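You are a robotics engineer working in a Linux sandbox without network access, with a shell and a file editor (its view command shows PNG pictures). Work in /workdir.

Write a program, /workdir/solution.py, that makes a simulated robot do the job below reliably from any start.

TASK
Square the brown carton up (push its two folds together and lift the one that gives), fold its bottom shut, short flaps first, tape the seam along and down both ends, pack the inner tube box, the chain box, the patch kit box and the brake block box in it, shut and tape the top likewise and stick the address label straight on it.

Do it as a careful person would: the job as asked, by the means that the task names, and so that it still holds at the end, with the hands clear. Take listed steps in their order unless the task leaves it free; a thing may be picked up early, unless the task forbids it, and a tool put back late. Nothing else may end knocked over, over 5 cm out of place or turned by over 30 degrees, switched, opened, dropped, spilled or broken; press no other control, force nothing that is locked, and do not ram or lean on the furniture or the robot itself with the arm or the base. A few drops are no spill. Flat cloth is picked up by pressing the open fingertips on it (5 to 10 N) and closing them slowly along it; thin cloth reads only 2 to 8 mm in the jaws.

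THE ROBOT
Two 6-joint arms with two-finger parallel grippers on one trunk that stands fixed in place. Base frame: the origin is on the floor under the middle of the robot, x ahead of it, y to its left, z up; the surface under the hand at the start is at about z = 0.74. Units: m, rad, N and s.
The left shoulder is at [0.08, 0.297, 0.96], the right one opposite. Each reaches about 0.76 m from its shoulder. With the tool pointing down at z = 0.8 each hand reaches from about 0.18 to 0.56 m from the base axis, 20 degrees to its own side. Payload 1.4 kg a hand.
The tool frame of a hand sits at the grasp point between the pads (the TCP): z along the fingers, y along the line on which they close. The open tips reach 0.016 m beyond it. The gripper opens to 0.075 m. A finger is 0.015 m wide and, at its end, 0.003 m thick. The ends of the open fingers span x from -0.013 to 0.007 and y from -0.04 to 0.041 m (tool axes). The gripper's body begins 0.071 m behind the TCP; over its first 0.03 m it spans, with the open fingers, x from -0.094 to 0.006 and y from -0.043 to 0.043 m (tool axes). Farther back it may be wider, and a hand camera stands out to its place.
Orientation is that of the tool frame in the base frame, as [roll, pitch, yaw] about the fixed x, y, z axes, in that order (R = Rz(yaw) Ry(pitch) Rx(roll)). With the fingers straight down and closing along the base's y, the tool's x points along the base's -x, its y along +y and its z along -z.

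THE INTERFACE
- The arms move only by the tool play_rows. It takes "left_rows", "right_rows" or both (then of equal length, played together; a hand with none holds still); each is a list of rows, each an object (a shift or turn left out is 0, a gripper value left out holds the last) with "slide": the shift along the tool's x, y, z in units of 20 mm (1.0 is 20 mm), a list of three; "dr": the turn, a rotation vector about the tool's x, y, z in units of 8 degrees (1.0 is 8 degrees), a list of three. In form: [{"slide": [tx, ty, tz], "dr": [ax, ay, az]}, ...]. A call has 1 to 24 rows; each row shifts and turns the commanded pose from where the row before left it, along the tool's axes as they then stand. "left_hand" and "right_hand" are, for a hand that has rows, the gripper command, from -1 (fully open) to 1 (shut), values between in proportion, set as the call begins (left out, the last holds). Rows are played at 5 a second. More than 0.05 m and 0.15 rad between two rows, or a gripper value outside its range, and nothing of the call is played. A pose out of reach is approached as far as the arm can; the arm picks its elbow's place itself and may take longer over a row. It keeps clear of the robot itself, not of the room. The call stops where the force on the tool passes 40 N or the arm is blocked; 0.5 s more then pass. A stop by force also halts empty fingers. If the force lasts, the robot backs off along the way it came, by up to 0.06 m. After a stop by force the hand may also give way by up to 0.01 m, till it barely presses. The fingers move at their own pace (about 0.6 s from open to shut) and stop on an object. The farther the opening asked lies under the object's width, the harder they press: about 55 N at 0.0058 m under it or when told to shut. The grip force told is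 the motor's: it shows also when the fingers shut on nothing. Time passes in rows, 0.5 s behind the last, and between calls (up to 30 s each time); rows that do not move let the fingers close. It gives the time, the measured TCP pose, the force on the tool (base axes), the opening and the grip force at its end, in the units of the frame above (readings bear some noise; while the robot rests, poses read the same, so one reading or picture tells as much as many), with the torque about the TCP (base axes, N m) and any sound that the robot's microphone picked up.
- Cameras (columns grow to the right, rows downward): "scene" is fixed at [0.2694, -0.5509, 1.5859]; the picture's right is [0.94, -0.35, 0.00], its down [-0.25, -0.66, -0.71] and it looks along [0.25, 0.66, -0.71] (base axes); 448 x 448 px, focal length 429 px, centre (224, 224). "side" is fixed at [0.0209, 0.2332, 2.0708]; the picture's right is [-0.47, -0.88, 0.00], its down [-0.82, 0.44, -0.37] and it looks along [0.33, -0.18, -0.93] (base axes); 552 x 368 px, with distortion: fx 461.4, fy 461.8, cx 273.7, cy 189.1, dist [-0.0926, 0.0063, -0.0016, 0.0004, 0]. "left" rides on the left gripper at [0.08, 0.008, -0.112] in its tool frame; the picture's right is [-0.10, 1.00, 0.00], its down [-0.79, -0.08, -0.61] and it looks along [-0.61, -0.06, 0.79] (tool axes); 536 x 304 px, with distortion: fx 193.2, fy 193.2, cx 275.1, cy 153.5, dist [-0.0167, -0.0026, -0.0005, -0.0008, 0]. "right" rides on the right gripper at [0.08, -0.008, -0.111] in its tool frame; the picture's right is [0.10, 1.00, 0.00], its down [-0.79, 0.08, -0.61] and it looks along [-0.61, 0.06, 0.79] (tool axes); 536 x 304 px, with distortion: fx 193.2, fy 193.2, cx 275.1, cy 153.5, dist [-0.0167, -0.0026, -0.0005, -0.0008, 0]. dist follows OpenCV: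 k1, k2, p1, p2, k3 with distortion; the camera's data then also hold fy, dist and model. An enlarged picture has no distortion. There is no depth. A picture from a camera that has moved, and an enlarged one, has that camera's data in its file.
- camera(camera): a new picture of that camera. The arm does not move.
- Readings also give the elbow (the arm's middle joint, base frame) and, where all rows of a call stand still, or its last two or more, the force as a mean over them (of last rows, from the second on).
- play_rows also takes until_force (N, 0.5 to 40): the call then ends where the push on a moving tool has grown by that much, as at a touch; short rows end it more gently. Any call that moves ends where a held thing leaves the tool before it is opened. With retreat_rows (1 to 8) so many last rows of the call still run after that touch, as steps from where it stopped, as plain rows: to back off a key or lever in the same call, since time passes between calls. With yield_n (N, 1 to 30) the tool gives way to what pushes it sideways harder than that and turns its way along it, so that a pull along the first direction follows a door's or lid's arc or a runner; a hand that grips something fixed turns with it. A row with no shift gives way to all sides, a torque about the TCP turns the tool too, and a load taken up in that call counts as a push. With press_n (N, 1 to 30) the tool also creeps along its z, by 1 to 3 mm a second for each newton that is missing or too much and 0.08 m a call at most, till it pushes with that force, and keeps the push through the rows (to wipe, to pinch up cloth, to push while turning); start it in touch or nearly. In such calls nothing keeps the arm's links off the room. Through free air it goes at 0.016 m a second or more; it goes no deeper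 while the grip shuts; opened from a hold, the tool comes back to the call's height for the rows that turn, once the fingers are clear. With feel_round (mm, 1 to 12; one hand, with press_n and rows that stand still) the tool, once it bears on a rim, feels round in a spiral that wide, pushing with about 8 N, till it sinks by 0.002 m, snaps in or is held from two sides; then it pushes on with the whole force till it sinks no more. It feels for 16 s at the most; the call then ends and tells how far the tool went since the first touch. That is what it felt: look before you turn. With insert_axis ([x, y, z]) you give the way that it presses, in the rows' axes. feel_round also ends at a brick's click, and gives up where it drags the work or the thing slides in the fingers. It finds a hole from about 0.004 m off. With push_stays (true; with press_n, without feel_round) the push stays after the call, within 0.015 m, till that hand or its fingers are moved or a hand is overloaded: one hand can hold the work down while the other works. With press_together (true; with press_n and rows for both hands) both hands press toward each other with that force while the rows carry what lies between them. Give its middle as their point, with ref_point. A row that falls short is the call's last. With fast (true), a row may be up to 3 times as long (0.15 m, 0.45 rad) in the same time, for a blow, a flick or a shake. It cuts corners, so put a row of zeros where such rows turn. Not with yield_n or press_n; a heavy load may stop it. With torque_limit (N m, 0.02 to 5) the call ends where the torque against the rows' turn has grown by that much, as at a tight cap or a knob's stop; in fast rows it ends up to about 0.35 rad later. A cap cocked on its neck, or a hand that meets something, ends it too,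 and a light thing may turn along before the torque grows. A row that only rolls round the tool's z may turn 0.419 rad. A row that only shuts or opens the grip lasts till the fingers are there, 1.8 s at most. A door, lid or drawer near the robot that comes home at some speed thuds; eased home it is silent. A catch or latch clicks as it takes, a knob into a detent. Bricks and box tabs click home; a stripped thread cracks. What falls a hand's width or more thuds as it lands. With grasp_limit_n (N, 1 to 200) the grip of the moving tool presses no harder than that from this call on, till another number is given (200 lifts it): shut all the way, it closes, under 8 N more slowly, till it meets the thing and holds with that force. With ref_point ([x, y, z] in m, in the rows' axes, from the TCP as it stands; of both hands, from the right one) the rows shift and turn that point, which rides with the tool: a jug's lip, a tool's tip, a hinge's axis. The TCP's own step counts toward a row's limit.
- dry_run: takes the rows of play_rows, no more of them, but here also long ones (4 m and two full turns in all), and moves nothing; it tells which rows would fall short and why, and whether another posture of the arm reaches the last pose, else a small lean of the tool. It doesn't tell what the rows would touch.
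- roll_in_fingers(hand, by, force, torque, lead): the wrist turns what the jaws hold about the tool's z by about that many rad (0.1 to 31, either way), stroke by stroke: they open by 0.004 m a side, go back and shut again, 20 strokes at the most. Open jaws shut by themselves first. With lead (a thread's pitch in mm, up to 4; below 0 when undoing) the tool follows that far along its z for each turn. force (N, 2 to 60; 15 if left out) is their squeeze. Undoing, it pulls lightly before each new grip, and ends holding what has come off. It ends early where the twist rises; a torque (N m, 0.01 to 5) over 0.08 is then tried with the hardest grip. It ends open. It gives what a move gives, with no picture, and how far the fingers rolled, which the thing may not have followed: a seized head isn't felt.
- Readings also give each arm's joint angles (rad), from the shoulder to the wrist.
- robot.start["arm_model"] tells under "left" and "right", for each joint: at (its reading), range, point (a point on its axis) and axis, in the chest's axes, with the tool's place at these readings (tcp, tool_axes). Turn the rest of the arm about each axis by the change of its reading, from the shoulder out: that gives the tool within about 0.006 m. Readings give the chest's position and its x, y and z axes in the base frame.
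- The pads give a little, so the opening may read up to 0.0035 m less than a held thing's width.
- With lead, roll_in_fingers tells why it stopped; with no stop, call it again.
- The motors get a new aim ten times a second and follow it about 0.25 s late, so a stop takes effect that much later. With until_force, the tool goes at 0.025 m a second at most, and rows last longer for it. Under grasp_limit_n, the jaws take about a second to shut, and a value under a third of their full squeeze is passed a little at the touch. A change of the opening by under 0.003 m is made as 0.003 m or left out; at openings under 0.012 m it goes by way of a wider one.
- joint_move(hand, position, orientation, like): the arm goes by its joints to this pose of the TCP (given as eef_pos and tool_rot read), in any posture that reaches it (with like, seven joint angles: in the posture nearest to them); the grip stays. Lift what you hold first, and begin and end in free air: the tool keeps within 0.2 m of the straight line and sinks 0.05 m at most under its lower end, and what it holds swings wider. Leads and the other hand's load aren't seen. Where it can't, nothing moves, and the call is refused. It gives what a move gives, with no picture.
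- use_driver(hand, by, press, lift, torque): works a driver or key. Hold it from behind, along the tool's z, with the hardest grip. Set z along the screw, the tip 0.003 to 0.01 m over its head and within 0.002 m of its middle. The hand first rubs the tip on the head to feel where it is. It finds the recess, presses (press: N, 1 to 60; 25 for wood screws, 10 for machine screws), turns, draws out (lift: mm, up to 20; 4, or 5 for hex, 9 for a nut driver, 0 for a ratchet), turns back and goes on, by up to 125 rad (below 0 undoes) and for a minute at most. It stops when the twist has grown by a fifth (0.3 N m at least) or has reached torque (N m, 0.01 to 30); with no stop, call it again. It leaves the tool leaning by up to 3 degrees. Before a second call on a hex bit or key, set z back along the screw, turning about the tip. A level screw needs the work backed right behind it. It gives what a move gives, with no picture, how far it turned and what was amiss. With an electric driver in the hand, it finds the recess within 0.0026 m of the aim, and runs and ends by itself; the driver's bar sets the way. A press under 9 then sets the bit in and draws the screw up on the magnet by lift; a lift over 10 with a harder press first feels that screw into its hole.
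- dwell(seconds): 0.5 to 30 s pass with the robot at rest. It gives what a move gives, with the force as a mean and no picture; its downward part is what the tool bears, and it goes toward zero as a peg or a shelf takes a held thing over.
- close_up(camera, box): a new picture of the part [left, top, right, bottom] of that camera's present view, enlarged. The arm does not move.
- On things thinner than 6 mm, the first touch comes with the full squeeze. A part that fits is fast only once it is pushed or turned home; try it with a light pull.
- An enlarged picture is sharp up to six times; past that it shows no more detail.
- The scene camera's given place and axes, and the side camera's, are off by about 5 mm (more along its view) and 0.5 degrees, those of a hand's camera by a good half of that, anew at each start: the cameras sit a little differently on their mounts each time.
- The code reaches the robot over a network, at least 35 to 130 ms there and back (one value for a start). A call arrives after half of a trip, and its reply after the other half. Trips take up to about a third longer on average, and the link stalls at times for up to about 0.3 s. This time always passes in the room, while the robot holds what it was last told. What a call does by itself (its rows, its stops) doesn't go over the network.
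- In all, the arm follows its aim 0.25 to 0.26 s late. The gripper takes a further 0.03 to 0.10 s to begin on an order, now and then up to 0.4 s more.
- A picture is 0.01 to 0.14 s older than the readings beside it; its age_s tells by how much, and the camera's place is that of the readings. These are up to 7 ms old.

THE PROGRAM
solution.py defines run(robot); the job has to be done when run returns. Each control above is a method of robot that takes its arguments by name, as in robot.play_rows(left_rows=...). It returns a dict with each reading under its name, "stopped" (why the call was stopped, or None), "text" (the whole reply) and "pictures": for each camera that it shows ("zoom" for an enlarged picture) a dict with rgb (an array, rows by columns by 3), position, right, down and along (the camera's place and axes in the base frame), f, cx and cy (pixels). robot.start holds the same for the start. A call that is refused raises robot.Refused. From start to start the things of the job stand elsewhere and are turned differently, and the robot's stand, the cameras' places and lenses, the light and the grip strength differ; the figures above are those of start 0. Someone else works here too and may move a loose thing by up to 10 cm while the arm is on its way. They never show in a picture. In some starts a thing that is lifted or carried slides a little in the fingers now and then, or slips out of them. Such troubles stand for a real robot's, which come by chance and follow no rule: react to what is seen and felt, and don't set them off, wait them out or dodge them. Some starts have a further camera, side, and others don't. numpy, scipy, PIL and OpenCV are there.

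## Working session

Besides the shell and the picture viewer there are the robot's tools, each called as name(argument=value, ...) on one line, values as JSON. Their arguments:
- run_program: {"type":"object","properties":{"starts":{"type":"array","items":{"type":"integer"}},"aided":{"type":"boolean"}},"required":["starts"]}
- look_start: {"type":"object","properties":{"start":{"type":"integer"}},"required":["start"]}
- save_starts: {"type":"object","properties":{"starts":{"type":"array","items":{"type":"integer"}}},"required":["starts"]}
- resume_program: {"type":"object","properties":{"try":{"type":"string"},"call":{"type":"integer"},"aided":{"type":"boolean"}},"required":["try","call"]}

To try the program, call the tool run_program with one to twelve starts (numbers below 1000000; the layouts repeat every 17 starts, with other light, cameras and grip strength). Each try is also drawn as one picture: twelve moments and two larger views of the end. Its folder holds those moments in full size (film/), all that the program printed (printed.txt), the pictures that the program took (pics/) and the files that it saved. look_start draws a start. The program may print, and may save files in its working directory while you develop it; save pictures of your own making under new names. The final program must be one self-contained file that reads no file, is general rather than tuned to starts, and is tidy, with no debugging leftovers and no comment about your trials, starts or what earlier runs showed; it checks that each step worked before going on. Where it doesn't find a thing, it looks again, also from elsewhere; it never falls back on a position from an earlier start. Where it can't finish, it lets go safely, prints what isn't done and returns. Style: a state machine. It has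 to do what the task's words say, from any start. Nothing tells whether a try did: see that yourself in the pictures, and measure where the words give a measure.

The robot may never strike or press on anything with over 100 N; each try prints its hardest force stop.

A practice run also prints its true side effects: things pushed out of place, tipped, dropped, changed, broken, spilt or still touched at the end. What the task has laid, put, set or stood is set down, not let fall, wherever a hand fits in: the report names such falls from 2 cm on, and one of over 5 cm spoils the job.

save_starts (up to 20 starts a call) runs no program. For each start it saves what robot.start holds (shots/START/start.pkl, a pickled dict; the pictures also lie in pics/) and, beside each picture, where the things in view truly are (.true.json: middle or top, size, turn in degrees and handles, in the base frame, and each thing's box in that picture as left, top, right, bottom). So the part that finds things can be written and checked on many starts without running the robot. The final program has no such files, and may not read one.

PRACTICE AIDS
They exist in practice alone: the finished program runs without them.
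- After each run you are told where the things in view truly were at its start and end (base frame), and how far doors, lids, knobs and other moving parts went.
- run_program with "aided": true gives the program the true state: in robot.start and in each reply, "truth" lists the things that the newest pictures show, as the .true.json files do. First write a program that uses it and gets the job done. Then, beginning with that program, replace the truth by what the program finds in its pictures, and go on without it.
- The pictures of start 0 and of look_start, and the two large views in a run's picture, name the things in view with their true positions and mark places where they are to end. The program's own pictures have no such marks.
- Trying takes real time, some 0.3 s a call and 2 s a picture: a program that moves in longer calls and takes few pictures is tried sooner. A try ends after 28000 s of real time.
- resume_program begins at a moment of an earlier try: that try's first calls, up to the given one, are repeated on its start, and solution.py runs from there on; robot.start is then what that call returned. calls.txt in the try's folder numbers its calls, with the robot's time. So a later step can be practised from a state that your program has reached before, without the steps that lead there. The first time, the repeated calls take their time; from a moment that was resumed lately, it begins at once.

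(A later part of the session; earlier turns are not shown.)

```bash
cd /workdir; cat src/40_motion.py
```

```text
# ---------------------------------------------------------------- motion

def shifted(aim, shift, force=ZERO):
    return aim._replace(point=aim.point + shift, force=force)


def blend(a, b, part):
    """The aim that lies this part of the way from a to b, with b's tool point going straight."""
    start = a.point + a.axes @ (b.at - a.at)
    return Aim(start + (b.point - start) * part, a.axes @ rotation(rotation_vector(a.axes.T @ b.axes) * part),
               b.at, a.force + (b.force - a.force) * part)


class Hands:
    """Turns aims in true coordinates into rows for the robot, and keeps track of the replies."""

    def __init__(self, robot):
        self.robot = robot
        self.left, self.right = self.arms = Arm('left'), Arm('right')
        self.reply, self.sounds = None, ''
        self.caution = 0.0      # how much farther than usual the arms keep apart, after the robot has objected
        self.note(robot.start)
        for arm in self.arms:
            self.restart(arm, arm.read)

    def other(self, arm):
        return self.right if arm is self.left else self.left

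    def note(self, reply):
        self.reply = reply
        self.sounds += reply['text'].partition('heard:')[2].partition('\n')[0]
        for arm in self.arms:
            axes = Rotation.from_euler('xyz', reply[arm.name + '_tool_rot']).as_matrix()
            arm.read = arm.joints(np.array(reply[arm.name + '_eef_pos']), axes)

    def listen(self):
        """What has been heard since this was last asked."""
        sounds, self.sounds = self.sounds, ''
        return sounds

    def width(self, arm):
        return self.reply[arm.name + '_gripper_width']

    def bites(self, arm):
        """Whether something keeps the jaws wider than they were told to be."""
        return self.width(arm) > arm.opening + 0.001

    @staticmethod
    def restart(arm, q):
        """Begin anew from these commanded joints, with the measured pose as the aim."""
        arm.sent = arm.wanted = q
        arm.aim = arm.measured()
        arm.lead, arm.trim = np.zeros(6), np.zeros(6)

    def command(self, arm, q):
        """Tell an arm outright where to be; rows only tell it how far to go, and the robot may bend them on its own."""
        pose = arm.chain(q)
        with suppress(self.robot.Refused):
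            self.note(self.robot.joint_move(hand=arm.name, position=pose.position.tolist(),
                                            orientation=Rotation.from_matrix(pose.axes).as_euler('xyz').tolist(),
                                            like=list(self.reply[arm.name + '_joint angles'])))

    def hold_still(self, *arms):
        """Command the poses that arms have come to, since after a fault the last command is not known."""
        for arm in arms:
            q = arm.read
            self.command(arm, q)
            self.restart(arm, q)

    @staticmethod
    def row(arm, aim):
        """The row that takes an arm on to the next aim."""
        wanted = arm.command_for(aim)
        arm.trim = arm.trim * np.exp(-np.abs(wanted + arm.trim - arm.wanted).max() / 0.5)
        wanted = wanted + arm.trim
        arm.lead = np.clip(arm.lead + 5 * (wanted - arm.wanted), -LEAD, LEAD)
        sent = np.clip(wanted + arm.lead, LOWER + 0.01, UPPER - 0.01)
        old, new = arm.chain(arm.sent), arm.chain(sent)
        while norm(new.position - old.position) > 0.049 or norm(rotation_vector(old.axes.T @ new.axes)) > 0.148:
            sent = sent + 0.1 * (arm.sent - sent)
            new = arm.chain(sent)
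        arm.aim, arm.wanted, arm.sent = aim, wanted, sent
        return {'slide': ((new.position - old.position) @ old.axes / 0.02).tolist(),
                'dr': (rotation_vector(old.axes.T @ new.axes) / (8 * DEG)).tolist()}

    def play(self, ways, options):
        """Play a row for each aim, in one call; tell what went wrong, if anything."""
        rows = {arm.name + '_rows': [self.row(arm, aim) for aim in way] for arm, way in ways.items()}
        try:
            self.note(self.robot.play_rows(**rows, **options))
        except self.robot.Refused as refusal:
            return str(refusal)
        return self.reply['stopped'] or ' '.join(line for line in self.reply['text'].splitlines() if 'out of reach' in line)

    def move(self, paths, step=0.025, grip=None, rest=0, **options):
        """Take the arms through their aims side by side, at most `step` metres a row."""
        grip = grip or {}
        paths = {arm: path if isinstance(path, list) else [path] for arm, path in paths.items()}
        paths = {**{arm: [arm.aim] for arm in grip}, **paths}
        ways = {arm: [arm.aim] for arm in paths}
        for i in range(max(map(len, paths.values()))):
            goals = {arm: path[min(i, len(path) - 1)] for arm, path in paths.items()}
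            count = 1
            for arm, goal in goals.items():
                old = arm.chain(arm.command_for(ways[arm][-1]) if i else arm.sent)
                new = arm.chain(arm.command_for(goal) + (0 if i else arm.trim + arm.lead))
                angle = norm(rotation_vector(old.axes.T @ new.axes))
                count = max(count, int(np.ceil(max(norm(new.position - old.position) / step,
                                                   angle / min(0.085, 7 * step)))))
            for arm, goal in goals.items():
                ways[arm] += [blend(ways[arm][-1], goal, k / count) for k in range(1, count + 1)]
        ways = {arm: way[1:] + way[-1:] * rest for arm, way in ways.items()}
        for arm, opening in grip.items():
            arm.opening = opening
            options[arm.name + '_hand'] = float(np.clip(1 - 2 * opening / OPEN, -1, 1))
        for first in range(0, max(map(len, ways.values())), 24):
            fault = self.play({arm: way[first:first + 24] for arm, way in ways.items()}, options)
            if fault and 'this posture; short by 0.0 m' in fault:     # the tool has only been leant a little
                aims = {arm: arm.aim for arm in ways}
                self.hold_still(*ways)
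                fault = self.play({arm: [blend(arm.aim, aim, 0.5), aim] for arm, aim in aims.items()}, {})
            if fault:
                self.caution += 0.012 * ('other arm' in fault)
                self.hold_still(*self.arms)
                raise (Slip if 'left the tool' in fault else Trouble)(f'a move was cut short: {fault}')

    def draw_off(self, arm, shift, step=0.025):
        """Shift a hand away from its work; it leans as little as keeps the arm off its stops."""
        leans = np.stack(grid(*[np.arange(-20, 21, 5) * DEG] * 3), -1)
        aims = shifted(arm.aim, shift)._replace(axes=rotation(leans) @ arm.aim.axes)
        merit = np.minimum(joint_slack(arm.command_for(aims)), 0.02) - 0.01 * norm(leans)
        self.move({arm: pick(aims, merit.argmax())}, step)

    def settle(self, *arms, within=0.0015, tries=3):
        """Trim away what friction has left between the aim and the tool, except along its push."""
        for _ in range(tries):
            unsettled = []
            for arm in arms:
                q = arm.solve(arm.aim)
                levers = arm.levers(q, arm.aim.at)
                error = q - arm.true_joints(arm.read) + SAG * (levers @ arm.aim.force + arm.load_torque(q))
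                if arm.aim.force.any():
                    along = levers @ arm.aim.force
                    error -= along / STIFFNESS * (along @ error) / (along @ (along / STIFFNESS))
                if norm(error @ levers) > within or np.abs(error).max() > 10 * within:
                    arm.trim = arm.trim + 0.8 * np.clip(error, -0.04, 0.04)
                    unsettled.append(arm)
            if not unsettled:
                return
            self.move({arm: arm.aim for arm in unsettled})

    def grip(self, arm, opening, force=200):
        """Open or shut the jaws where they are, and give the width that they come to."""
        self.move({}, grip={arm: opening}, rest=3 if force == 200 else 7, grasp_limit_n=force)
        return self.width(arm)

    def feel_table(self, aims):
        """Set shut fingertips on the table; give, for each hand, by how much its height reads too great."""
        def lowest(aim):
            return (aim.point + (TIP_CORNERS - aim.at) @ aim.axes.T)[:, 2].min() - TABLE

        aims = {arm: shifted(aim, -lowest(aim) * UP) for arm, aim in aims.items()}
        self.move({arm: [shifted(aim, 0.006 * UP), shifted(aim, -0.003 * UP, -3 * UP), shifted(aim, -0.002 * UP, -UP)]
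                   for arm, aim in aims.items()}, step=0.008)
        return {arm: lowest(arm.measured()) for arm in aims}

    def feel_ahead(self, arm, direction, reach, step):
        """Creep along a direction until the tool stays two steps behind its aim; give how far it got."""
        start = arm.aim
        for way in np.arange(2 * step, reach + step / 2, step):
            self.move({arm: shifted(start, way * direction)})
            reached = (arm.measured(start.at).point - start.point) @ direction
            if way - reached > 2 * step:
                break
        return reached

    def spheres_of_other(self, arm):
        other = self.other(arm)
        sweep = sweep_of(other, other.true_joints(other.read), other.sent)
        return sweep._replace(radii=sweep.radii + self.caution)

    def travel(self, arm, goal, blocks, opening=None):
        """Take one arm through free air to an aim; the jaws narrow before it sets out, or widen when it is there."""
        if opening is not None and opening < arm.opening:
            self.grip(arm, opening)
        if norm((arm.sent - arm.read - arm.load_torque(arm.read) / STIFFNESS) * LEVERS) > 0.018:
            self.hold_still(arm)
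        q, path = arm.solve(arm.aim), []
        if room_of(arm, arm.solve(goal), arm.command_for(goal), [], self.spheres_of_other(arm)) < -0.008:
            raise Trouble(f'the {arm.name} arm would run into the robot')
        for stop in find_route(arm, q, arm.solve(goal), blocks, self.spheres_of_other(arm)):
            count = int(np.ceil(np.abs(stop - q).max() / 0.17 + 1e-9))
            path += [arm.aim_of(q + (stop - q) * k / count) for k in range(1, count + 1)]
            q = stop
        if norm(arm.command_for(goal) - arm.command_for(arm.aim)) > 1e-4:
            self.move({arm: path[:-1] + [goal]}, step=0.04)
            self.command(arm, arm.sent)
        if opening is not None and opening > arm.opening:
            self.grip(arm, opening)
```

```bash
cd /workdir; cat src/55_eyes.py
```

```text
# ---------------------------------------------------------------- finding things

def alone(block):
    return [block]


def gun_reds(gun):
    """The gun's handle, and its hub as a twelve-sided disc."""
    hub = [Block(ROLL + 0.025 * UP, turn(UP, angle), vec(0.0345, 0.0092, 0.0002)) for angle in range(0, 180, 30)]
    return [moved(part, ORIGIN, gun) for part in hub + [Block(HANDLE, LEVEL, HANDLE_HALF - vec(0.002, 0.0005, 0.001))]]


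def box_look(**colours):
    return Look(alone, evidence(white=0, plaster=0, dark=0, **colours), printed=True)


LOOKS = {'carton': Look(Carton.blocks, evidence(card=1, tape=1, dark=0, white=0, red=0, orange=0, yellow=0, green=0, blue=0), True),
         'gun': Look(gun_reds, evidence(red=1, dark=0, white=0, tape=0, orange=0)),
         'sign': Look(alone, evidence(white=1, dark=0, plaster=0, card=0, tape=0)),
         'feeder': Look(alone, evidence(dark=1, white=0)),
         'label': Look(alone, evidence(white=1, plaster=0, dark=-0.5)),
         'table': Look(alone, evidence(**{**dict.fromkeys(PALETTE, 0), 'wood': 1, 'plaster': -1, 'white': -1})),
         'inner tube box': box_look(blue=1),
         'chain box': box_look(yellow=1, tape=0, card=-0.3),
         'patch kit box': box_look(green=1),
         'brake block box': box_look(orange=1, tape=0.8, red=0, card=0)}

# How freely a thing shifts (m) and turns (degrees) in a fit, and how far it is sought.
ON_TABLE = vec(0.02, 0.02, 0, 0, 0, 8)
GUN_IN_HAND, BOX_IN_HAND = vec(0.005, 0.002, 0.005, 1, 5, 2), vec(0.004, 0.002, 0.004, 0.5, 1, 0.5)
NEARBY, TUMBLED, ANYWHERE = vec(0.13, 0.13, 50), vec(0.13, 0.13, 180), vec(0.3, 0.58, 180)
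WORKSPACE = vec(0.42, -0.05, TABLE)
TAPE_GAIN = 0.12    # how much warmer in colour tape is than card, at least
# The spots on the end walls and the seam where tape is looked for, in the lid's frame, and which way each faces.
TAPE_SPOTS = np.array([(along, 0, 0.002) for along in np.linspace(-0.103, 0.103, 21)]
                      + [(side * 0.115, 0, -depth) for side in (-1, 1) for depth in (0.01, 0.02, 0.03, 0.04)])
TAPE_FACES = np.array([UP if z > 0 else np.sign(x) * AHEAD for x, _, z in TAPE_SPOTS])
HALVES = {'feeder': FEEDER_HALF, 'gun': GUN_HALF, **{name: slot.half for name, slot in SLOTS.items()}}


class Sighting(namedtuple('Sighting', 'thing support doubt')):
    """A pose of a thing, and how much of the pictures speaks for it and against it, in whole views of it."""

    def worth(self):
        return self.support - 2 * self.doubt

    def trusted(self, share=0.6):
        return self.support > 0.25 and self.doubt < share * self.support


def nudged(thing, x):
    """A thing shifted and turned by six numbers; for the carton, nine more bend its corner and its flaps."""
    centre, axes = thing.centre + x[:3], rotation(x[3:6] * DEG) @ thing.axes
    if isinstance(thing, Block):
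        return thing._replace(centre=centre, axes=axes)
    corner, *bends = np.r_[x[6:], np.zeros(9)]
    carton = thing.changed(centre, axes, thing.corner + corner)
    return (carton if carton.upper_end() else carton.resting()).changed(
        flaps={key: min(angle + bend, 90 if key[0] in LONG_SIDES else 130) for (key, angle), bend in zip(thing.flaps.items(), bends)})


def scan(look, guess, pictures, reach):
    """The pose, within a reach of the guess, at which a thing and the pixels of its colour overlap best."""
    random = np.random.default_rng(0)
    blocks = look.parts(guess)
    areas = vec(*map(face_area, blocks))
    points = np.array([blocks[i].centre - guess.centre + blocks[i].axes @ (blocks[i].half * np.sin(random.uniform(-1.3, 1.3, 3)))
                       for i in random.choice(len(blocks), 90, p=areas / areas.sum())])
    moves = random.uniform(-1, 1, (6000, 3)) * reach
    for strictness, step in ((0, 1), (0.5, 0.6), (1, 0.3), (2, 0.15), (2, 0)):
        places = guess.centre + moves[:, None] * vec(1, 1, 0) + points @ turn(UP, -moves[:, 2])
        seen = (picture.evidence_at(places) for picture in pictures)
        votes = sum(np.where(part > 0, part, strictness * part).mean(1) for part in seen)
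        if not look.printed:    # other things share the colours of the boxes
            votes += sum(2 * picture.explained(blocks, guess.centre, moves) for picture in pictures)
        moves = np.repeat(moves[np.argsort(-votes)[:30]], 40, 0)
        moves += random.normal(0, step, moves.shape) * np.minimum(reach, (0.012, 0.012, 15))
    return nudged(guess, vec(*moves[0, :2], 0, 0, 0, moves[0, 2]))


def appraise(look, thing, pictures, point):
    """Weigh a pose by the colours within it; since glare washes these out, a clear outline counts as one more view."""
    parts = look.parts(thing)
    support, doubt = sum(picture.agreement(parts, point) for picture in pictures) / max(map(face_area, parts))
    outlined = not look.creased and any(picture.match(parts, 0.003, False).share > 0.75 for picture in pictures)
    return Sighting(thing, support + outlined, doubt)


def locate(look, guesses, pictures, others, spread, reach):
    """The best sighting of a thing in some pictures: near one of the guesses, or else within reach of them."""
    def refined(guess):
        reaches = (0.022, 0.012, 0.007, 0.004) if look.creased else (0.012, 0.008, 0.005, 0.003)
        x = fit(lambda x: look.parts(nudged(guess, x)), spread, pictures, reaches, look.creased)
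        return appraise(look, nudged(guess, x), pictures, guesses[0].centre)

    for picture in pictures:
        picture.attend(look, others)
    near = max(map(refined, guesses), key=Sighting.worth)
    if near.support > 0.5 and near.doubt < 0.02 * near.support:
        return near
    return max([near] + [refined(scan(look, guess, pictures, reach)) for guess in guesses], key=Sighting.worth)


def flat_carton_in(pictures):
    flat = Carton(WORKSPACE, axes_from(AHEAD, LEFT), 2).resting()
    return locate(LOOKS['carton'], [flat], pictures, TRUNK, ON_TABLE, vec(0.25, 0.35, 60)).thing


def play_of(carton):
    """How far the carton's pose, corner and flaps are likely to be from what is expected."""
    if carton.corner < 45:
        return np.r_[ON_TABLE, 6, np.full(8, 0.5)]
    covered = {end: min(carton.flaps[side, end] for side in LONG_SIDES) > 80 for end in (TOP, BOTTOM)}
    return np.r_[ON_TABLE, 1 if max(carton.flaps.values()) > 80 else 6,
                 [0 if covered[end] and side in SHORT_SIDES or carton.wall(side).axes[2, 0] < -0.95
                  else 12 if end == carton.upper_end() else 4 for side, end in carton.flaps]]


def locate_carton(guesses, pictures, others, reach):
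    look, spread = LOOKS['carton'], play_of(guesses[0])
    sighting = locate(look, guesses, pictures, others, spread, reach)
    if sighting.doubt > 0.1 * sighting.support and guesses[0].is_loose() and guesses[0].corner > 45:
        askew = [nudged(guesses[0], np.r_[np.zeros(6), change]) for change in (-30, 25)]
        sighting = max(sighting, locate(look, askew, pictures, others, spread, reach), key=Sighting.worth)
    if sighting.thing.is_shut(58):
        # Tape and print pass for the edge of a raised flap, so only the outline can tell that a flap is up.
        shut = appraise(look, sighting.thing.bent(range(4), 90), pictures, guesses[0].centre)
        if shut.worth() > sighting.worth() - 0.02 * len(pictures) * guesses[0].is_shut():
            return shut
    return sighting


def slid(hold, x):
    return hold._replace(point=hold.point + hold.axes @ x[:3], axes=hold.axes @ rotation(x[3:] * DEG))


def pose_held(arm, hold, thing):
    return moved(ORIGIN._replace(half=thing.half), Block(*hold[:3]), Block(*arm.measured(hold.at)[:3]))


class Eyes:
    """Takes the pictures, and keeps the world up to date with them."""

    def __init__(self, hands, world):
        self.hands, self.world = hands, world
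        data = hands.robot.start['pictures']
        self.cameras = {None: Camera('scene', data['scene']), **{arm: Camera(arm.name, data[arm.name], arm) for arm in hands.arms}}
        self.first = {arm: Picture(camera, data[camera.name], hands) for arm, camera in self.cameras.items()}
        self.learn_tints(self.first.values())
        self.surveyed = False

    def learn_tints(self, pictures):
        for camera in self.cameras.values():
            camera.tint = tint_of(np.vstack([picture.colours[::4, ::4].reshape(-1, 3)
                                             for picture in pictures if picture.camera is camera]))
        for picture in pictures:
            picture.shares = None

    def shoot(self, arm=None):
        camera = self.cameras[arm]
        return Picture(camera, self.hands.robot.camera(camera=camera.name)['pictures'][camera.name], self.hands)

    def close_up(self, point, radius):
        """An enlarged picture by the scene camera of what lies round a point."""
        whole = self.first[None]
        pixel, depth = whole.project(point)
        half = min(radius * whole.focal[0] / depth, whole.size.min() / 2)
        pixel = np.clip(pixel, half, whole.size - half)
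        reply = self.hands.robot.close_up(camera='scene', box=np.r_[pixel - half, pixel + half].astype(int).tolist())
        return Picture(self.cameras[None], reply['pictures']['zoom'], self.hands)

    def viewpoints(self, arm, point, blocks, count, direction=-UP):
        """Aims from which a hand's camera looks at a point, as unlike each other as can be."""
        lens = self.cameras[arm].mount
        index, across, distance = grid(np.arange(len(ATTITUDES)), (-0.45, 0, 0.45), (0.25, 0.33))
        sight = unit(np.outer(across, AHEAD) + vec(0, -0.3, 1)) @ lens.axes.T
        aims = Aim(point, ATTITUDES[index], lens.centre + distance[:, None] * sight)
        aims = pick(aims, dot(aims.axes, sight[:, None]) @ unit(direction) > 0.72)
        blocks = [block._replace(margin=block.margin + 0.01) for block in blocks]
        q, cost = posture_costs(arm, Stage(aims, blocks, 0, self.hands.spheres_of_other(arm)))
        cost += np.maximum(0.27 - arm.chain(q).position[:, 0], 0) * 50
        q, chosen = q[cost < min(cost.min() + 0.5, TIGHT)], [arm.solve(arm.aim)]
        for _ in range(min(count, len(q))):
            chosen.append(q[np.argmax(np.min([norm((q - other) * LEVERS) for other in chosen], 0))])
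        for i in range(1, len(chosen)):
            chosen[i:] = sorted(chosen[i:], key=lambda other: np.abs(other - chosen[i - 1]).max())
        return [arm.aim_of(q) for q in chosen[1:]]

    def calibrate(self, carton, pictures):
        """Find how the arms and cameras are off, from pictures of a carton that lay still; give its pose."""
        def model(x):
            for arm, part in zip(self.hands.arms, x[6:24].reshape(2, 9)):
                taught = arm.joints(vec(0.35, 0.2 * arm.side, 0.85), DOWN)
                arm.offset, arm.shift = part[:6], part[6:] + arm.chain(taught).position - arm.chain(taught + part[:6]).position
            for camera, part in zip(self.cameras.values(), x[24:].reshape(3, 6)):
                camera.error = part
            for picture in pictures:
                picture.place()
            return nudged(carton, x[:6]).blocks()

        arm_spread = np.r_[vec(0.8, 0.6, 0.7, 3, 2, 3) * DEG, 0.004, 0.004, 0.004]
        scene_spread, hand_spread = np.r_[0.006, 0.006, 0.01, [0.5 * DEG] * 3], np.r_[0.003, 0.003, 0.006, [0.3 * DEG] * 3]
        spread = np.r_[ON_TABLE, arm_spread, arm_spread, scene_spread, hand_spread, hand_spread]
        x = fit(model, spread, pictures, (0.06, 0.045, 0.03, 0.02, 0.012, 0.007, 0.004, 0.003), False)
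        model(x)
        for arm in self.hands.arms:
            arm.aim = arm.aim_of(arm.true_joints(arm.wanted - arm.trim))
        return nudged(carton, x[:6])

    def survey(self):
        """Look at the flat carton from many sides, to learn both where things are and how the arms are off."""
        pictures = list(self.first.values())
        for arm in self.hands.arms:
            self.hands.travel(arm, arm.raised(), [block for block in UNSEEN if clearance(*arm.spheres(arm.read), [block]) > 0])
        self.take_in(pictures + self.look_round((2 * flat_carton_in(pictures).centre + WORKSPACE) / 3, UNSEEN, 8))

    def take_in(self, pictures):
        """Calibrate, and find everything; twice over, since things hide each other."""
        things = self.world.things
        self.learn_tints(pictures)
        things['carton'] = self.calibrate(flat_carton_in(pictures), pictures)
        middle = self.find_table(pictures)
        sign = Block(vec(self.world.table_edge + 0.52, things['carton'].centre[1], TABLE + 0.131), turn(LEFT, 35), SIGN_HALF)
        things['sign'] = self.sight('sign', [sign], pictures, vec(0.07, 0.2, 20)).thing
        for name, half in HALVES.items():
            things[name] = self.sight(name, [Block(middle + half[2] * UP, LEVEL, half)], pictures, ANYWHERE).thing
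        for name in ('carton', *HALVES):
            self.seek(name, [things[name]], pictures)
        feeder = things['feeder'].centre
        label = self.seek('label', [Block(vec(*feeder[:2], LABEL_HEIGHT), LEVEL, LABEL_HALF)], pictures, vec(0.05, 0.05, 180))
        if (feeder - label.centre) @ label.axes[:, 0] < 0:
            things['label'] = label._replace(axes=turn(UP, 180) @ label.axes)
        self.surveyed = True

    def find_table(self, pictures):
        """Find the table's front edge and the walls at its ends, in a map of where wood shows; give its middle."""
        xs, ys = np.arange(-0.1, 1.2, 0.005), np.arange(-1.1, 0.9, 0.005)
        points = np.stack(np.broadcast_arrays(xs[:, None], ys, TABLE), -1)
        for picture in pictures:
            picture.attend(LOOKS['table'], self.world.carton.blocks() + TRUNK)
        seen = np.array([picture.evidence_at(points) for picture in pictures])
        wood = seen.sum(0) / (np.abs(seen).sum(0) + 1)
        sums = cv2.matchTemplate(np.float32(wood), np.ones(np.rint(TABLE_SIZE / 0.005).astype(int), np.float32), cv2.TM_CCORR)
        front, right = np.unravel_index(sums.argmax(), sums.shape)
        self.world.table_edge = xs[front]
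        self.world.walls = [Block(vec(0, ys[right] + beyond, 1), LEVEL, vec(1.5, 0.1, 1), margin)
                            for beyond, margin in ((-0.1, 0), (TABLE_SIZE[1] + 0.1, 0.04))]
        return vec(*(vec(xs[front], ys[right]) + TABLE_SIZE / 2), TABLE)

    def look_round(self, point, blocks, count):
        """Pictures of what lies round a point, from several places by each hand that is free; it ends raised."""
        hands, pictures = self.hands, []
        hands.travel(hands.right, hands.right.raised(), blocks)
        for arm in [arm for arm in hands.arms if not arm.aim.force.any()]:
            for i, aim in enumerate(self.viewpoints(arm, point, blocks, count)):
                hands.travel(arm, aim, blocks)
                pictures += [self.shoot(arm)] + [self.close_up(point, 0.3) for _ in range(i % 4 == 0)]
            hands.travel(arm, arm.raised(), blocks)
        return pictures + [self.shoot()]

    def glance(self, point, radius):
        """Pictures of what lies round a point, by the cameras that have it in view from where they are."""
        pictures = [self.close_up(point, radius)]
        for arm in self.hands.arms:
            lens = moved(self.cameras[arm].mount, ORIGIN, Block(*arm.measured()[:3]))
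            x, y, z = (point - lens.centre) @ lens.axes
            if max(abs(x) - 1.4 * z, abs(y) - 0.8 * z) < radius / 3:
                pictures.append(self.shoot(arm))
        return pictures

    def sight(self, name, guesses, pictures, reach=NEARBY):
        others = self.world.screens(name, *['carton'] * (name == 'label'))
        if name == 'carton':
            return locate_carton(guesses, pictures, others, reach)
        return locate(LOOKS[name], guesses, pictures, others, ON_TABLE, reach)

    def find(self, name, *expected):
        """Find a thing where it is expected or was last seen, or near there, without moving."""
        guesses = expected or [self.world.things[name]]
        sighting = self.sight(name, guesses, self.glance(guesses[0].centre, 0.28 if name in ('carton', 'gun') else 0.17))
        surprise = name == 'carton' and min(apart(guess, sighting.thing) for guess in guesses) > 0.03
        if not sighting.trusted(0.15 if surprise else 0.6):
            raise Trouble(f'the {name} is not to be seen')
        self.world.things[name] = sighting.thing
        return sighting.thing

    def confirm(self, expected, within=0.025):
        """Find the carton after work that should have left it in its place."""
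        carton = self.find('carton', expected)
        if apart(carton, expected) > within:
            raise Trouble('the carton did not stay in its place')
        return carton

    def find_held(self, arm, name, hold, thing):
        """A hold as the pictures show it: the thing may have shifted and turned between the pads."""
        def parts(guess):
            return LOOKS[name].parts(pose_held(arm, guess, thing))

        def refined(guess):
            found = slid(guess, fit(lambda x: parts(slid(guess, x)), spread, pictures, (0.012, 0.008, 0.005, 0.003), False))
            return Sighting(found, *sum(picture.agreement(parts(found), centre) for picture in pictures))

        spread, angles = (GUN_IN_HAND, (0, -26, -13, 13, 26)) if name == 'gun' else (BOX_IN_HAND, (0,))
        centre = pose_held(arm, hold, thing).centre
        pictures = [self.shoot(arm)] if name == 'gun' else self.glance(centre, 2 * thing.half[0])
        for picture in pictures:
            picture.attend(LOOKS[name], self.world.screens())
        near, *turned = (refined(slid(hold, vec(0, 0, 0, 0, angle, 0))) for angle in angles)
        return max([near._replace(support=1.05 * near.support)] + turned, key=Sighting.worth).thing

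    def tape_gains(self, picture):
        """By how much the spots that are to be taped are warmer in colour than the card beside them."""
        lid = self.world.carton.lid()
        points = lid.centre + (TAPE_SPOTS[:, None] + np.outer((-0.05, -0.008, 0.008, 0.05), LEFT)) @ lid.axes.T
        facing = dot(unit(picture.pose.centre - points), (TAPE_FACES @ lid.axes.T)[:, None])
        picture.attend(LOOKS['carton'], self.world.screens('carton'))
        pixels, depth = picture.project(points)
        warmth = picture.sample(picture.colours[..., 0], pixels) - picture.camera.tint[0]
        warmth = np.where(picture.shows(pixels, depth) & (facing > 0.25), np.maximum(warmth, -0.15), np.nan)
        return np.nan_to_num(warmth[:, 1:3].min(1) - np.fmax(warmth[:, 0], warmth[:, 3]))

    def tape_shows(self):
        """At which of its spots tape is to be seen; the hands look where need be, clear of flaps that may have risen."""
        hands, carton = self.hands, self.world.carton
        blocks = self.world.everything() + sprung_back(carton).blocks()
        shows = self.tape_gains(self.close_up(carton.centre, 0.2)) > TAPE_GAIN
        for arm in hands.arms:
            out = arm.side * carton.along()
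            for aim in self.viewpoints(arm, carton.lid().centre + LENGTH / 2 * out, blocks, 3, -out - 0.8 * UP):
                if not shows.all():
                    hands.travel(arm, aim, blocks)
                    shows |= self.tape_gains(self.shoot(arm)) > TAPE_GAIN
            hands.travel(arm, arm.raised(), blocks)
        return shows

    def seek(self, name, guesses, pictures, reach=NEARBY):
        """Find a thing in these pictures; failing that, look from above where it was, then all over the table."""
        sighting = self.sight(name, guesses, pictures, reach)
        for point in (guesses[0].centre, WORKSPACE + 0.3 * LEFT, WORKSPACE - 0.3 * LEFT):
            if not sighting.trusted():
                pictures = self.look_round(point, self.world.everything(), 2)
                sighting = self.sight(name, [nudged(guess, np.r_[(point - guess.centre)[:2], np.zeros(4)]) for guess in guesses],
                                      pictures, reach + vec(0.12, 0.12, 0))
        if not sighting.trusted():
            raise Trouble(f'the {name} is nowhere to be found')
        self.world.things[name] = sighting.thing
        return sighting.thing
```

```bash
cd /workdir; sed -n 1,420p src/60_steps.py
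```

```text
# ---------------------------------------------------------------- the job

Held = namedtuple('Held', 'name hold home')
FOLD_RISES = (0, 0.0015, -0.001, 0.0025, -0.002)    # heights at which the right fold is tried, from its middle
CREEP = 0.02    # how far the flat carton goes to the left as it is opened
SQUARE = 68     # the corner angle from which the carton can be stood up
TRACKS = (0, 0.007, -0.007)     # how far beside the seam the roller is aimed, in turn, until the tape takes
TRIES = 12      # how often a state may come round without the job getting on


def grip_for(name):
    """How hard a thing is gripped, in N."""
    return 15 if name in SLOTS else 200


class Job:
    """The state machine. Each state is a method that does one step, checks it, and gives the next state."""

    def __init__(self, robot):
        self.hands = Hands(robot)
        self.left, self.right = self.hands.arms
        self.world = World()
        self.eyes = Eyes(self.hands, self.world)
        self.held = {}              # by arm
        self.gun_home = None        # where the gun lay before it was taken
        self.gun_ready = None       # where it was laid for taping
        self.intended = []          # the pose that the carton is being carried to
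        self.shifts = 0             # how often it has been shifted since it was last tipped
        self.rises = cycle(FOLD_RISES)
        self.seam = None            # the aim with which the left hand holds the long flaps down
        self.track = 0              # how far beside the seam the roller is aimed
        self.passes = Counter()     # how often each end has been gone over with the gun
        self.first = None           # the long flap that is to be folded first
        self.pinching = {}          # by arm, the side of the long flap that is between its jaws
        self.taped = set()
        self.unpacked = list(SLOTS)
        self.label_spot = None      # where on the lid the label was laid
        self.labelled = False
        self.doubts = []            # what has been left although it was not seen to be right

    def run(self):
        state, visits = self.survey, Counter()
        while state:
            key = state, len(self.taped), len(self.unpacked)
            visits[key] += 1
            state = self.attempt(state if visits[key] <= TRIES else self.finish)

    def attempt(self, state):
        try:
            return state()
        except Trouble as trouble:
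            print(f'{state.__name__}: {trouble}')
            return self.retrieve_gun if self.seam and isinstance(trouble, Slip) else self.take_stock

    def survey(self):
        self.eyes.survey()
        return self.lay_gun_ready

    def take_stock(self):
        """After trouble: let go, look at everything anew, and tell from that which step is due."""
        world, eyes = self.world, self.eyes
        if not eyes.surveyed:
            return self.survey
        self.seam = None
        self.let_go(self.hands.arms, keep='label')
        pictures = eyes.look_round(world.carton.centre, world.everything() + sprung_back(world.carton).blocks(), 2)
        eyes.seek('carton', [world.carton, *self.intended, sprung_back(world.carton)], pictures)
        self.intended = []
        for name in [name for name in ('gun', *SLOTS) if name in world.things]:
            if world.carton.holds(eyes.seek(name, [world.things[name]], pictures, TUMBLED).centre) and name in SLOTS:
                self.note_packed(name)
        if TOP not in self.taped and not self.gun_is_ready():
            return self.lay_gun_ready
        return self.step_due()

    def step_due(self):
        carton, end = self.world.carton, self.end_in_work()
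        if not carton.upper_end():
            return self.stand_up if carton.corner > SQUARE else self.square_up if carton.corner > 12 else self.open_up
        if carton.upper_end() != end:
            return self.lay_on_side
        if self.held:
            within_reach = laying_plan(self.world, self.hands.arms, carton, self.held[self.left].hold)[1] < TIGHT
            return self.lay_label if within_reach else self.draw_carton
        if end not in self.taped and carton.is_shut():
            return self.check_tape
        if carton.is_askew() or not self.workable(carton):
            return self.true_up if carton.is_loose() else self.stand_up
        if end == TOP and self.unpacked:
            return self.pack
        if end not in self.taped:
            return self.fold_again if min(carton.flaps[side, end] for side in SHORT_SIDES) > 78 else self.fold_short_flaps
        return self.return_gun if self.gun_home else self.press_label if self.label_spot else self.take_label

    def finish(self):
        try:
            self.let_go(self.hands.arms)
        except Trouble as trouble:
            print(f'letting go: {trouble}')
        undone = [f'shutting and taping the {name}' for end, name in ((BOTTOM, 'bottom'), (TOP, 'top')) if end not in self.taped]
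        undone += [f'packing the {name}' for name in self.unpacked]
        undone += ['putting the tape gun back'] * bool(self.gun_home) + ['sticking the label on'] * (not self.labelled)
        print('Not done: ' + ', '.join(undone + self.doubts) if undone + self.doubts else 'Done.')

    # ---- what the states share

    def end_in_work(self):
        return TOP if BOTTOM in self.taped else BOTTOM

    def limit(self):
        """The cost from which work is put off until the carton stands better; a tight fit will do if shifting does not help."""
        return TIGHT if self.shifts < 2 else UNFIT

    def work_on(self, carton):
        return work_left(self.world, self.hands.arms, carton, self.unpacked * (carton.upper_end() == TOP), TOP in self.taped)

    def workable(self, carton, limit=None):
        return strain(self.work_on(carton)) < (limit or self.limit())

    def approach(self, name, plan, opening, parts=alone):
        """Bring hands to the first of their planned aims; give them all, fitted to a last look at the thing.

        If that look shows the thing, or the parts of it that are to be gripped, somewhere else, the aims are planned anew.
        """
        thing = self.world.things[name]
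        for _ in range(4):
            paths = plan(thing)
            for arm, path in paths.items():
                self.hands.travel(arm, path[0], self.world.everything(), opening)
            self.hands.settle(*paths)
            before, thing = thing, self.eyes.find(name)
            if max(map(apart, parts(before), parts(thing))) < 0.012:
                return [[carried(aim, before, thing) for aim in path] for path in paths.values()]
        raise Trouble(f'the {name} does not stay where it was seen')

    def stand_back(self, *arms):
        """Take hands up and out of the way; one that the other bars goes after it."""
        for arm in arms[:-1]:
            with suppress(Trouble):
                self.hands.travel(arm, arm.raised(), self.world.everything())
        for arm in arms[::-1]:
            self.hands.travel(arm, arm.raised(), self.world.everything())

    def note_held(self, arm, name, hold, home):
        self.held[arm] = Held(name, hold, home)
        arm.load(hold, *load_of(name, home))

    def note_gripped(self, arm, name, at):
        thing = self.world.things.pop(name)
        self.note_held(arm, name, carried(arm.measured(at), thing, ORIGIN), thing)

    def note_laid(self, arm, pose):
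        self.world.things[self.held.pop(arm).name] = pose
        arm.unload()

    def check_hold(self, arm):
        """The hold that a hand now has on its thing, which may have slid in the fingers."""
        name, hold, home = self.held[arm]
        arm.unload()
        self.note_held(arm, name, self.eyes.find_held(arm, name, hold, home), home)
        return self.held[arm].hold

    def release(self, arm, way, goal, play):
        """Take the held thing along a way and down onto its goal, open the jaws by some play, and come back."""
        hands = self.hands
        for aim in way:
            hands.move({arm: aim}, step=0.015)
            hands.settle(arm)
        depth = hands.feel_ahead(arm, -UP, 1.2 * FEEL_FROM, FEEL_FROM / 5)
        self.note_laid(arm, goal)
        hands.move({arm: shifted(way[-1], -depth * UP, -1.5 * UP)}, step=0.005)
        hands.grip(arm, min(OPEN, hands.width(arm) + play))
        hands.move({arm: way[::-1]}, step=0.015)

    def put_down(self, arm, goal, height=0.07):
        """Lay the held thing on the table, coming down from this height."""
        hands, world, (name, hold, _) = self.hands, self.world, self.held[arm]
        hands.travel(arm, shifted(placed(hold, goal), height * UP), world.everything())
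        aim = placed(self.check_hold(arm), goal)
        way = [shifted(aim, above * UP) for above in (height, FEEL_FROM)]
        self.release(arm, best_of([(way, way_cost(arm, way, world.all_but()))], f'put the {name} down'), goal, 0.024)
        hands.move({arm: shifted(aim, 0.08 * UP)})
        return self.eyes.find(name)

    def way_back(self, arm):
        """The aims that take a hand out of the open carton, or ease one that is close to something back along its fingers."""
        here, carton = arm.measured(TIP), self.world.things.get('carton')
        if carton and self.unpacked and carton.holds(here.point):
            return [aim for aim in way_in(arm, here, carton.floor())[::-1] if aim.point[2] >= here.point[2]]
        if carton and clearance(*arm.spheres(arm.true_joints(arm.read)), self.world.everything()) < 0.015:
            away = 0.015 * unit(here.point - carton.centre) + 0.01 * UP - 0.035 * here.axes[:, 2] * (arm not in self.held)
            return [here, shifted(here, away)]
        return [arm.aim]

    def let_go(self, arms, keep=None):
        """Draw hands off whatever they touch, lay down what they hold, and raise them."""
        hands, world = self.hands, self.world
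        for arm, (name, hold, home) in list(self.held.items()):
            if name != 'label' and hands.grip(arm, 0, grip_for(name)) < 0.012:
                fallen = pose_held(arm, hold, home)
                self.note_laid(arm, home._replace(centre=vec(*fallen.centre[:2], home.centre[2]),
                                                  axes=turn(UP, bearing(fallen.axes[:, 0]))))
        for arm in arms:
            if arm not in self.held and hands.bites(arm):
                hands.grip(arm, min(OPEN, hands.width(arm) + 0.018))
        with suppress(Trouble):     # together, lest what is squeezed between the hands springs away
            hands.move({arm: arm.aim if arm in self.pinching else self.way_back(arm) for arm in arms}, step=0.01)
        for arm in [arm for arm in arms if arm in self.pinching]:
            with suppress(Trouble):
                self.ease_off(arm)
        self.stand_back(*[arm for arm in arms if arm not in self.held])
        for arm, (name, hold, home) in list(self.held.items()):
            if name != 'label':
                self.put_down(arm, free_place(world, arm, name, hold, home))
            elif name != keep:
                hands.travel(arm, label_aim(home, hold, *LABEL_DOWN[0]), world.everything())
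                self.release(arm, [label_aim(home, hold, *place) for place in LABEL_DOWN[:-1]], home, 0.008)
            self.stand_back(arm)
        hands.caution = 0.0

    # ---- the gun

    def take_gun(self, holds, costs):
        """Grip the gun by the best of some holds, given what each costs in the work that follows."""
        def plan(gun):
            aim = placed(best_of(zip(holds, costs + gun_costs(self.world, self.right, gun, holds)), 'take the gun'), gun)
            return {self.right: [shifted(aim, 0.07 * UP), aim]}

        way, = self.approach('gun', plan, GUN_JAWS)
        self.hands.move({self.right: way}, step=0.015)
        self.hands.settle(self.right)
        if not 0.017 < self.hands.grip(self.right, 0) < 0.027:
            raise Trouble('the jaws missed the handle of the gun')
        self.gun_home = self.gun_home or self.world.things['gun']
        self.note_gripped(self.right, 'gun', ZERO)

    def move_gun(self, goal):
        """Lift the gun a little and lay it down nearby; tell how far from its goal it comes to lie."""
        self.take_gun(GUN_HOLDS, np.arange(len(GUN_HOLDS)) / 4 + gun_costs(self.world, self.right, goal, GUN_HOLDS))
        self.hands.move({self.right: shifted(self.right.aim, 0.03 * UP)}, step=0.012)
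        return apart(self.put_down(self.right, goal, 0.03), goal)

    def gun_is_ready(self):
        return self.gun_ready and apart(self.world.things['gun'], self.gun_ready) < 0.03

    def lay_gun_ready(self):
        if self.move_gun(gun_aside(self.world, self.right, self.world.things['gun'])) > 0.04:
            raise Trouble('the gun does not lie where it was laid')
        self.gun_ready = self.world.things['gun']
        return self.tape if self.seam else self.step_due()

    def retrieve_gun(self):
        """Get the gun ready to be gripped anew, while the left hand goes on holding the seam."""
        self.hands.move({self.left: self.seam}, step=0.008)
        self.let_go([self.right])
        gun = self.world.things['gun']
        self.eyes.seek('gun', [gun], self.eyes.look_round(gun.centre, self.world.everything(), 2), TUMBLED)
        return self.tape if self.gun_is_ready() else self.lay_gun_ready

    def return_gun(self):
        if self.move_gun(self.gun_home) > 0.03:
            raise Trouble('the gun is not back in its place')
        self.gun_home = None
        return self.take_label

    # ---- squaring up

    def slide_flat(self):
        """Press the carton flat and slide it, if need be, to where both hands get at its folds; tell if it fell short."""
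        world, arms, carton = self.world, self.hands.arms, self.world.carton
        options = []
        for ahead, left, part in zip(*grid(np.arange(-0.12, 0.13, 0.03), np.arange(-0.18, 0.1, 0.03), (0, 0.5, 1))):
            pose = carton.changed(carton.centre + vec(ahead, left, 0),
                                  turn(UP, part * (90 - bearing(carton.along()))) @ carton.axes)
            way = apart(pose, carton)
            options.append((pose, 400 * (pose.centre[0] - WORK_SPOT[0]) ** 2 + 10 * way + 2 * (way > 0.003)))

        def rate(pose):
            cost = fold_spot(world, arms, opened(pose, 2), CREEP)[1]
            return pose, cost + (cost < UNFIT and squaring_plan(world, arms, opened(slid_along(pose, CREEP), 28))[1] / 2)

        goal = best_of([search(options, rate, 3, None)], 'reach the folds')
        if apart(goal, carton) <= 0.003:
            return False

        def plan(lying):
            flat, rise = opened(lying, 2), WIDTH * np.sin(lying.corner * DEG)
            return {arm: best_of([drag_plan(arm, flat.centre + 0.13 * arm.side * flat.along() + 0.005 * UP, flat, opened(goal, 2),
                                            world.clutter(), 5, rise * (0.75 - arm.side / 4))], 'slide the carton') for arm in arms}

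        self.hands.move(dict(zip(arms, self.approach('carton', plan, 0))), step=0.012)
        return apart(self.eyes.find('carton', goal), goal) > 0.005

    def squeeze_folds(self):
        """Feel for the two folds, push them together and lift the right one; tell whether the carton opened."""
        hands, world, left, right = self.hands, self.world, self.left, self.right
        spot, backs, heights = None, dict.fromkeys(hands.arms, 0.012), dict.fromkeys(hands.arms, 0)

        def plan(flat):
            nonlocal spot
            spot = best_of([fold_spot(world, hands.arms, flat)], 'reach the folds')
            return {arm: [fold_aim(arm, flat, spot, 2, 0, backs[arm], 0.03)] for arm in hands.arms}

        def on_fold(arm, corner, squeeze, back=0.0, above=0.0):
            aim = fold_aim(arm, carton, spot, corner, squeeze, backs[arm] + back, heights[arm] + above)
            return aim._replace(force=aim.force - 3 * UP * (arm is left and not above))

        def on_folds(*moments):
            return {arm: [on_fold(arm, *moment) for moment in moments] for arm in hands.arms}

        self.approach('carton', plan, 0)
        carton = world.carton
        heights = hands.feel_table({arm: on_fold(arm, 0, 0) for arm in hands.arms})
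        heights[right] += next(self.rises)
        hands.move({left: on_fold(left, 2, 0), right: on_fold(right, 2, 0, -0.008, 0.001)}, step=0.005)
        hands.settle(right, within=0.001)
        backs[right] -= 0.008 + hands.feel_ahead(right, carton.along(), 0.04, 0.002)
        if backs[right] < -0.032:
            raise Trouble('the fingertips did not meet the folds')
        hands.move({right: on_fold(right, 2, 0, 0.002)})
        hands.settle(right, within=0.0007, tries=4)
        hands.move(on_folds((2, 0, -0.001), (2, 3), (2, 19)), step=0.006)
        hands.move(on_folds((14, 19)), step=0.004)
        pushed = slid_along(carton, backs[left])
        if self.eyes.find('carton', opened(pushed, 14), tilted(opened(pushed, 2), 5), opened(pushed, 2)).corner < 7:
            hands.move(on_folds((2, 19), (2, 0, 0.01, 0.012), (2, 0, 0.012, 0.03)), step=0.008)
            self.eyes.find('carton', opened(pushed, 2))
            return False
        hands.move(on_folds(*[(angle, max(3, 190 / angle)) for angle in np.linspace(14, 90, 9)]), step=0.008)
        hands.move(on_folds(*[(angle, 1) for angle in range(80, 20, -10)], (27, 0, 0.03, 0.004)), step=0.012)
        return self.eyes.find('carton', opened(pushed, 27)).corner > 12

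    def open_up(self):
        """Open the flat carton at its folds, which have to be met to a millimetre or two."""
        for _ in range(3):
            if not self.slide_flat():
                break
        if not any(self.squeeze_folds() for _ in range(2)):
            raise Trouble('neither fold gives')
        return self.square_up

    def square_up(self):
        """Take the opened carton well past square, for it springs back by some fifty degrees."""
        hands, world, left, right, square = self.hands, self.world, self.left, self.right, None

        def plan(carton):
            nonlocal square
            ways, square = best_of([squaring_plan(world, hands.arms, carton)], 'reach the folds')
            return ways

        if squaring_plan(world, hands.arms, world.carton)[1] >= 4 * TIGHT:
            self.slide_flat()
            return self.step_due()
        stopping, pushing = self.approach('carton', plan, 0)
        hands.grip(right, ASTRIDE)
        self.intended = [square]
        hands.move({left: stopping[:10], right: pushing[:10]}, step=0.008)
        hands.move({left: stopping[10:]}, step=0.015)
        hands.move({right: pushing[10:13]}, step=0.008)
        hands.move({right: pushing[13:]}, step=0.006)
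        if self.eyes.find('carton', square, opened(square, 50)).corner < SQUARE:
            raise Trouble('the carton does not stay square')
        return self.stand_up

    # ---- turning the carton

    def carry(self, goal, tip=0):
        """Squeeze the carton between the fingertips, tip it about its long axis, and set it down at a goal."""
        hands, world = self.hands, self.world

        def plan(carton):
            return {arm: best_of([squeeze_plan(world, arm, tipping(carton, goal, tip))], 'turn the carton')
                    for arm in hands.arms}

        paths = dict(zip(hands.arms, self.approach('carton', plan, 0)))
        if world.carton.corner < SQUARE:
            raise Trouble('the carton has not stayed square')
        self.intended = [tipping(world.carton, goal, tip)[-1].resting()]
        self.shifts = 0 if tip else self.shifts + 1
        hands.move({arm: path[:3] for arm, path in paths.items()}, step=0.005)
        hands.move({arm: path[3:-3] for arm, path in paths.items()}, step=0.01)
        hands.move({arm: path[-3:] for arm, path in paths.items()}, step=0.006)
        return self.eyes.find('carton', *self.intended, world.carton.toward(goal, 1))

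    def places(self, carton):
        """Poses on the table that have room for this carton, each with a cost for lying far from the best."""
        course = WORK_COURSE + carton.course() - carton.squared().course()
        poses = [carton.at(WORK_SPOT + 0.02 * vec(ahead, left), course + more)
                 for ahead, left, more in product(range(-3, 6), range(-3, 4), (-4, 0, 4))]
        return [(pose, 40 * norm(pose.centre[:2] - WORK_SPOT) + 0.15 * abs(pose.course() - course))
                for pose in poses if self.world.has_room_for(pose, 0.02)]

    def work_place(self, carton, cost_of_getting):
        """The best of the places to which this carton can be got and where the next work can be done on it."""
        def rate(pose):
            return pose, strain([lambda: cost_of_getting(pose)] + self.work_on(pose))

        return best_of([search(self.places(carton), rate, 0)], 'work on the carton')

    def lay_on_side(self):
        """Tip the standing carton onto a wall, where it can then be stood on its other end."""
        world, arms, carton = self.world, self.hands.arms, self.world.carton

        def rate(option):
            pose, tip = option
            return option, (carrying_cost(world, arms, carton, pose, tip)
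                            + carrying_cost(world, arms, pose, pose.tipped(tip), tip))

        options = [((pose, tip), cost) for tip in (90, -90) for pose, cost in self.places(carton.tipped(tip))]
        if self.carry(*best_of([search(options, rate, 6)], 'turn the carton')).upper_end():
            raise Trouble('the carton did not lie down')
        return self.stand_up

    def stand_up(self):
        """Stand the carton with the right end up, at a place where the next work can be done on it."""
        world, carton, tip = self.world, self.world.carton, tip_for(self.world.carton, self.end_in_work())
        goal = self.work_place(carton.tipped(tip), lambda pose: carrying_cost(world, self.hands.arms, carton, pose, tip))
        if self.carry(goal, tip).upper_end() != self.end_in_work():
            raise Trouble('the carton does not stand as it should')
        return self.step_due()
```

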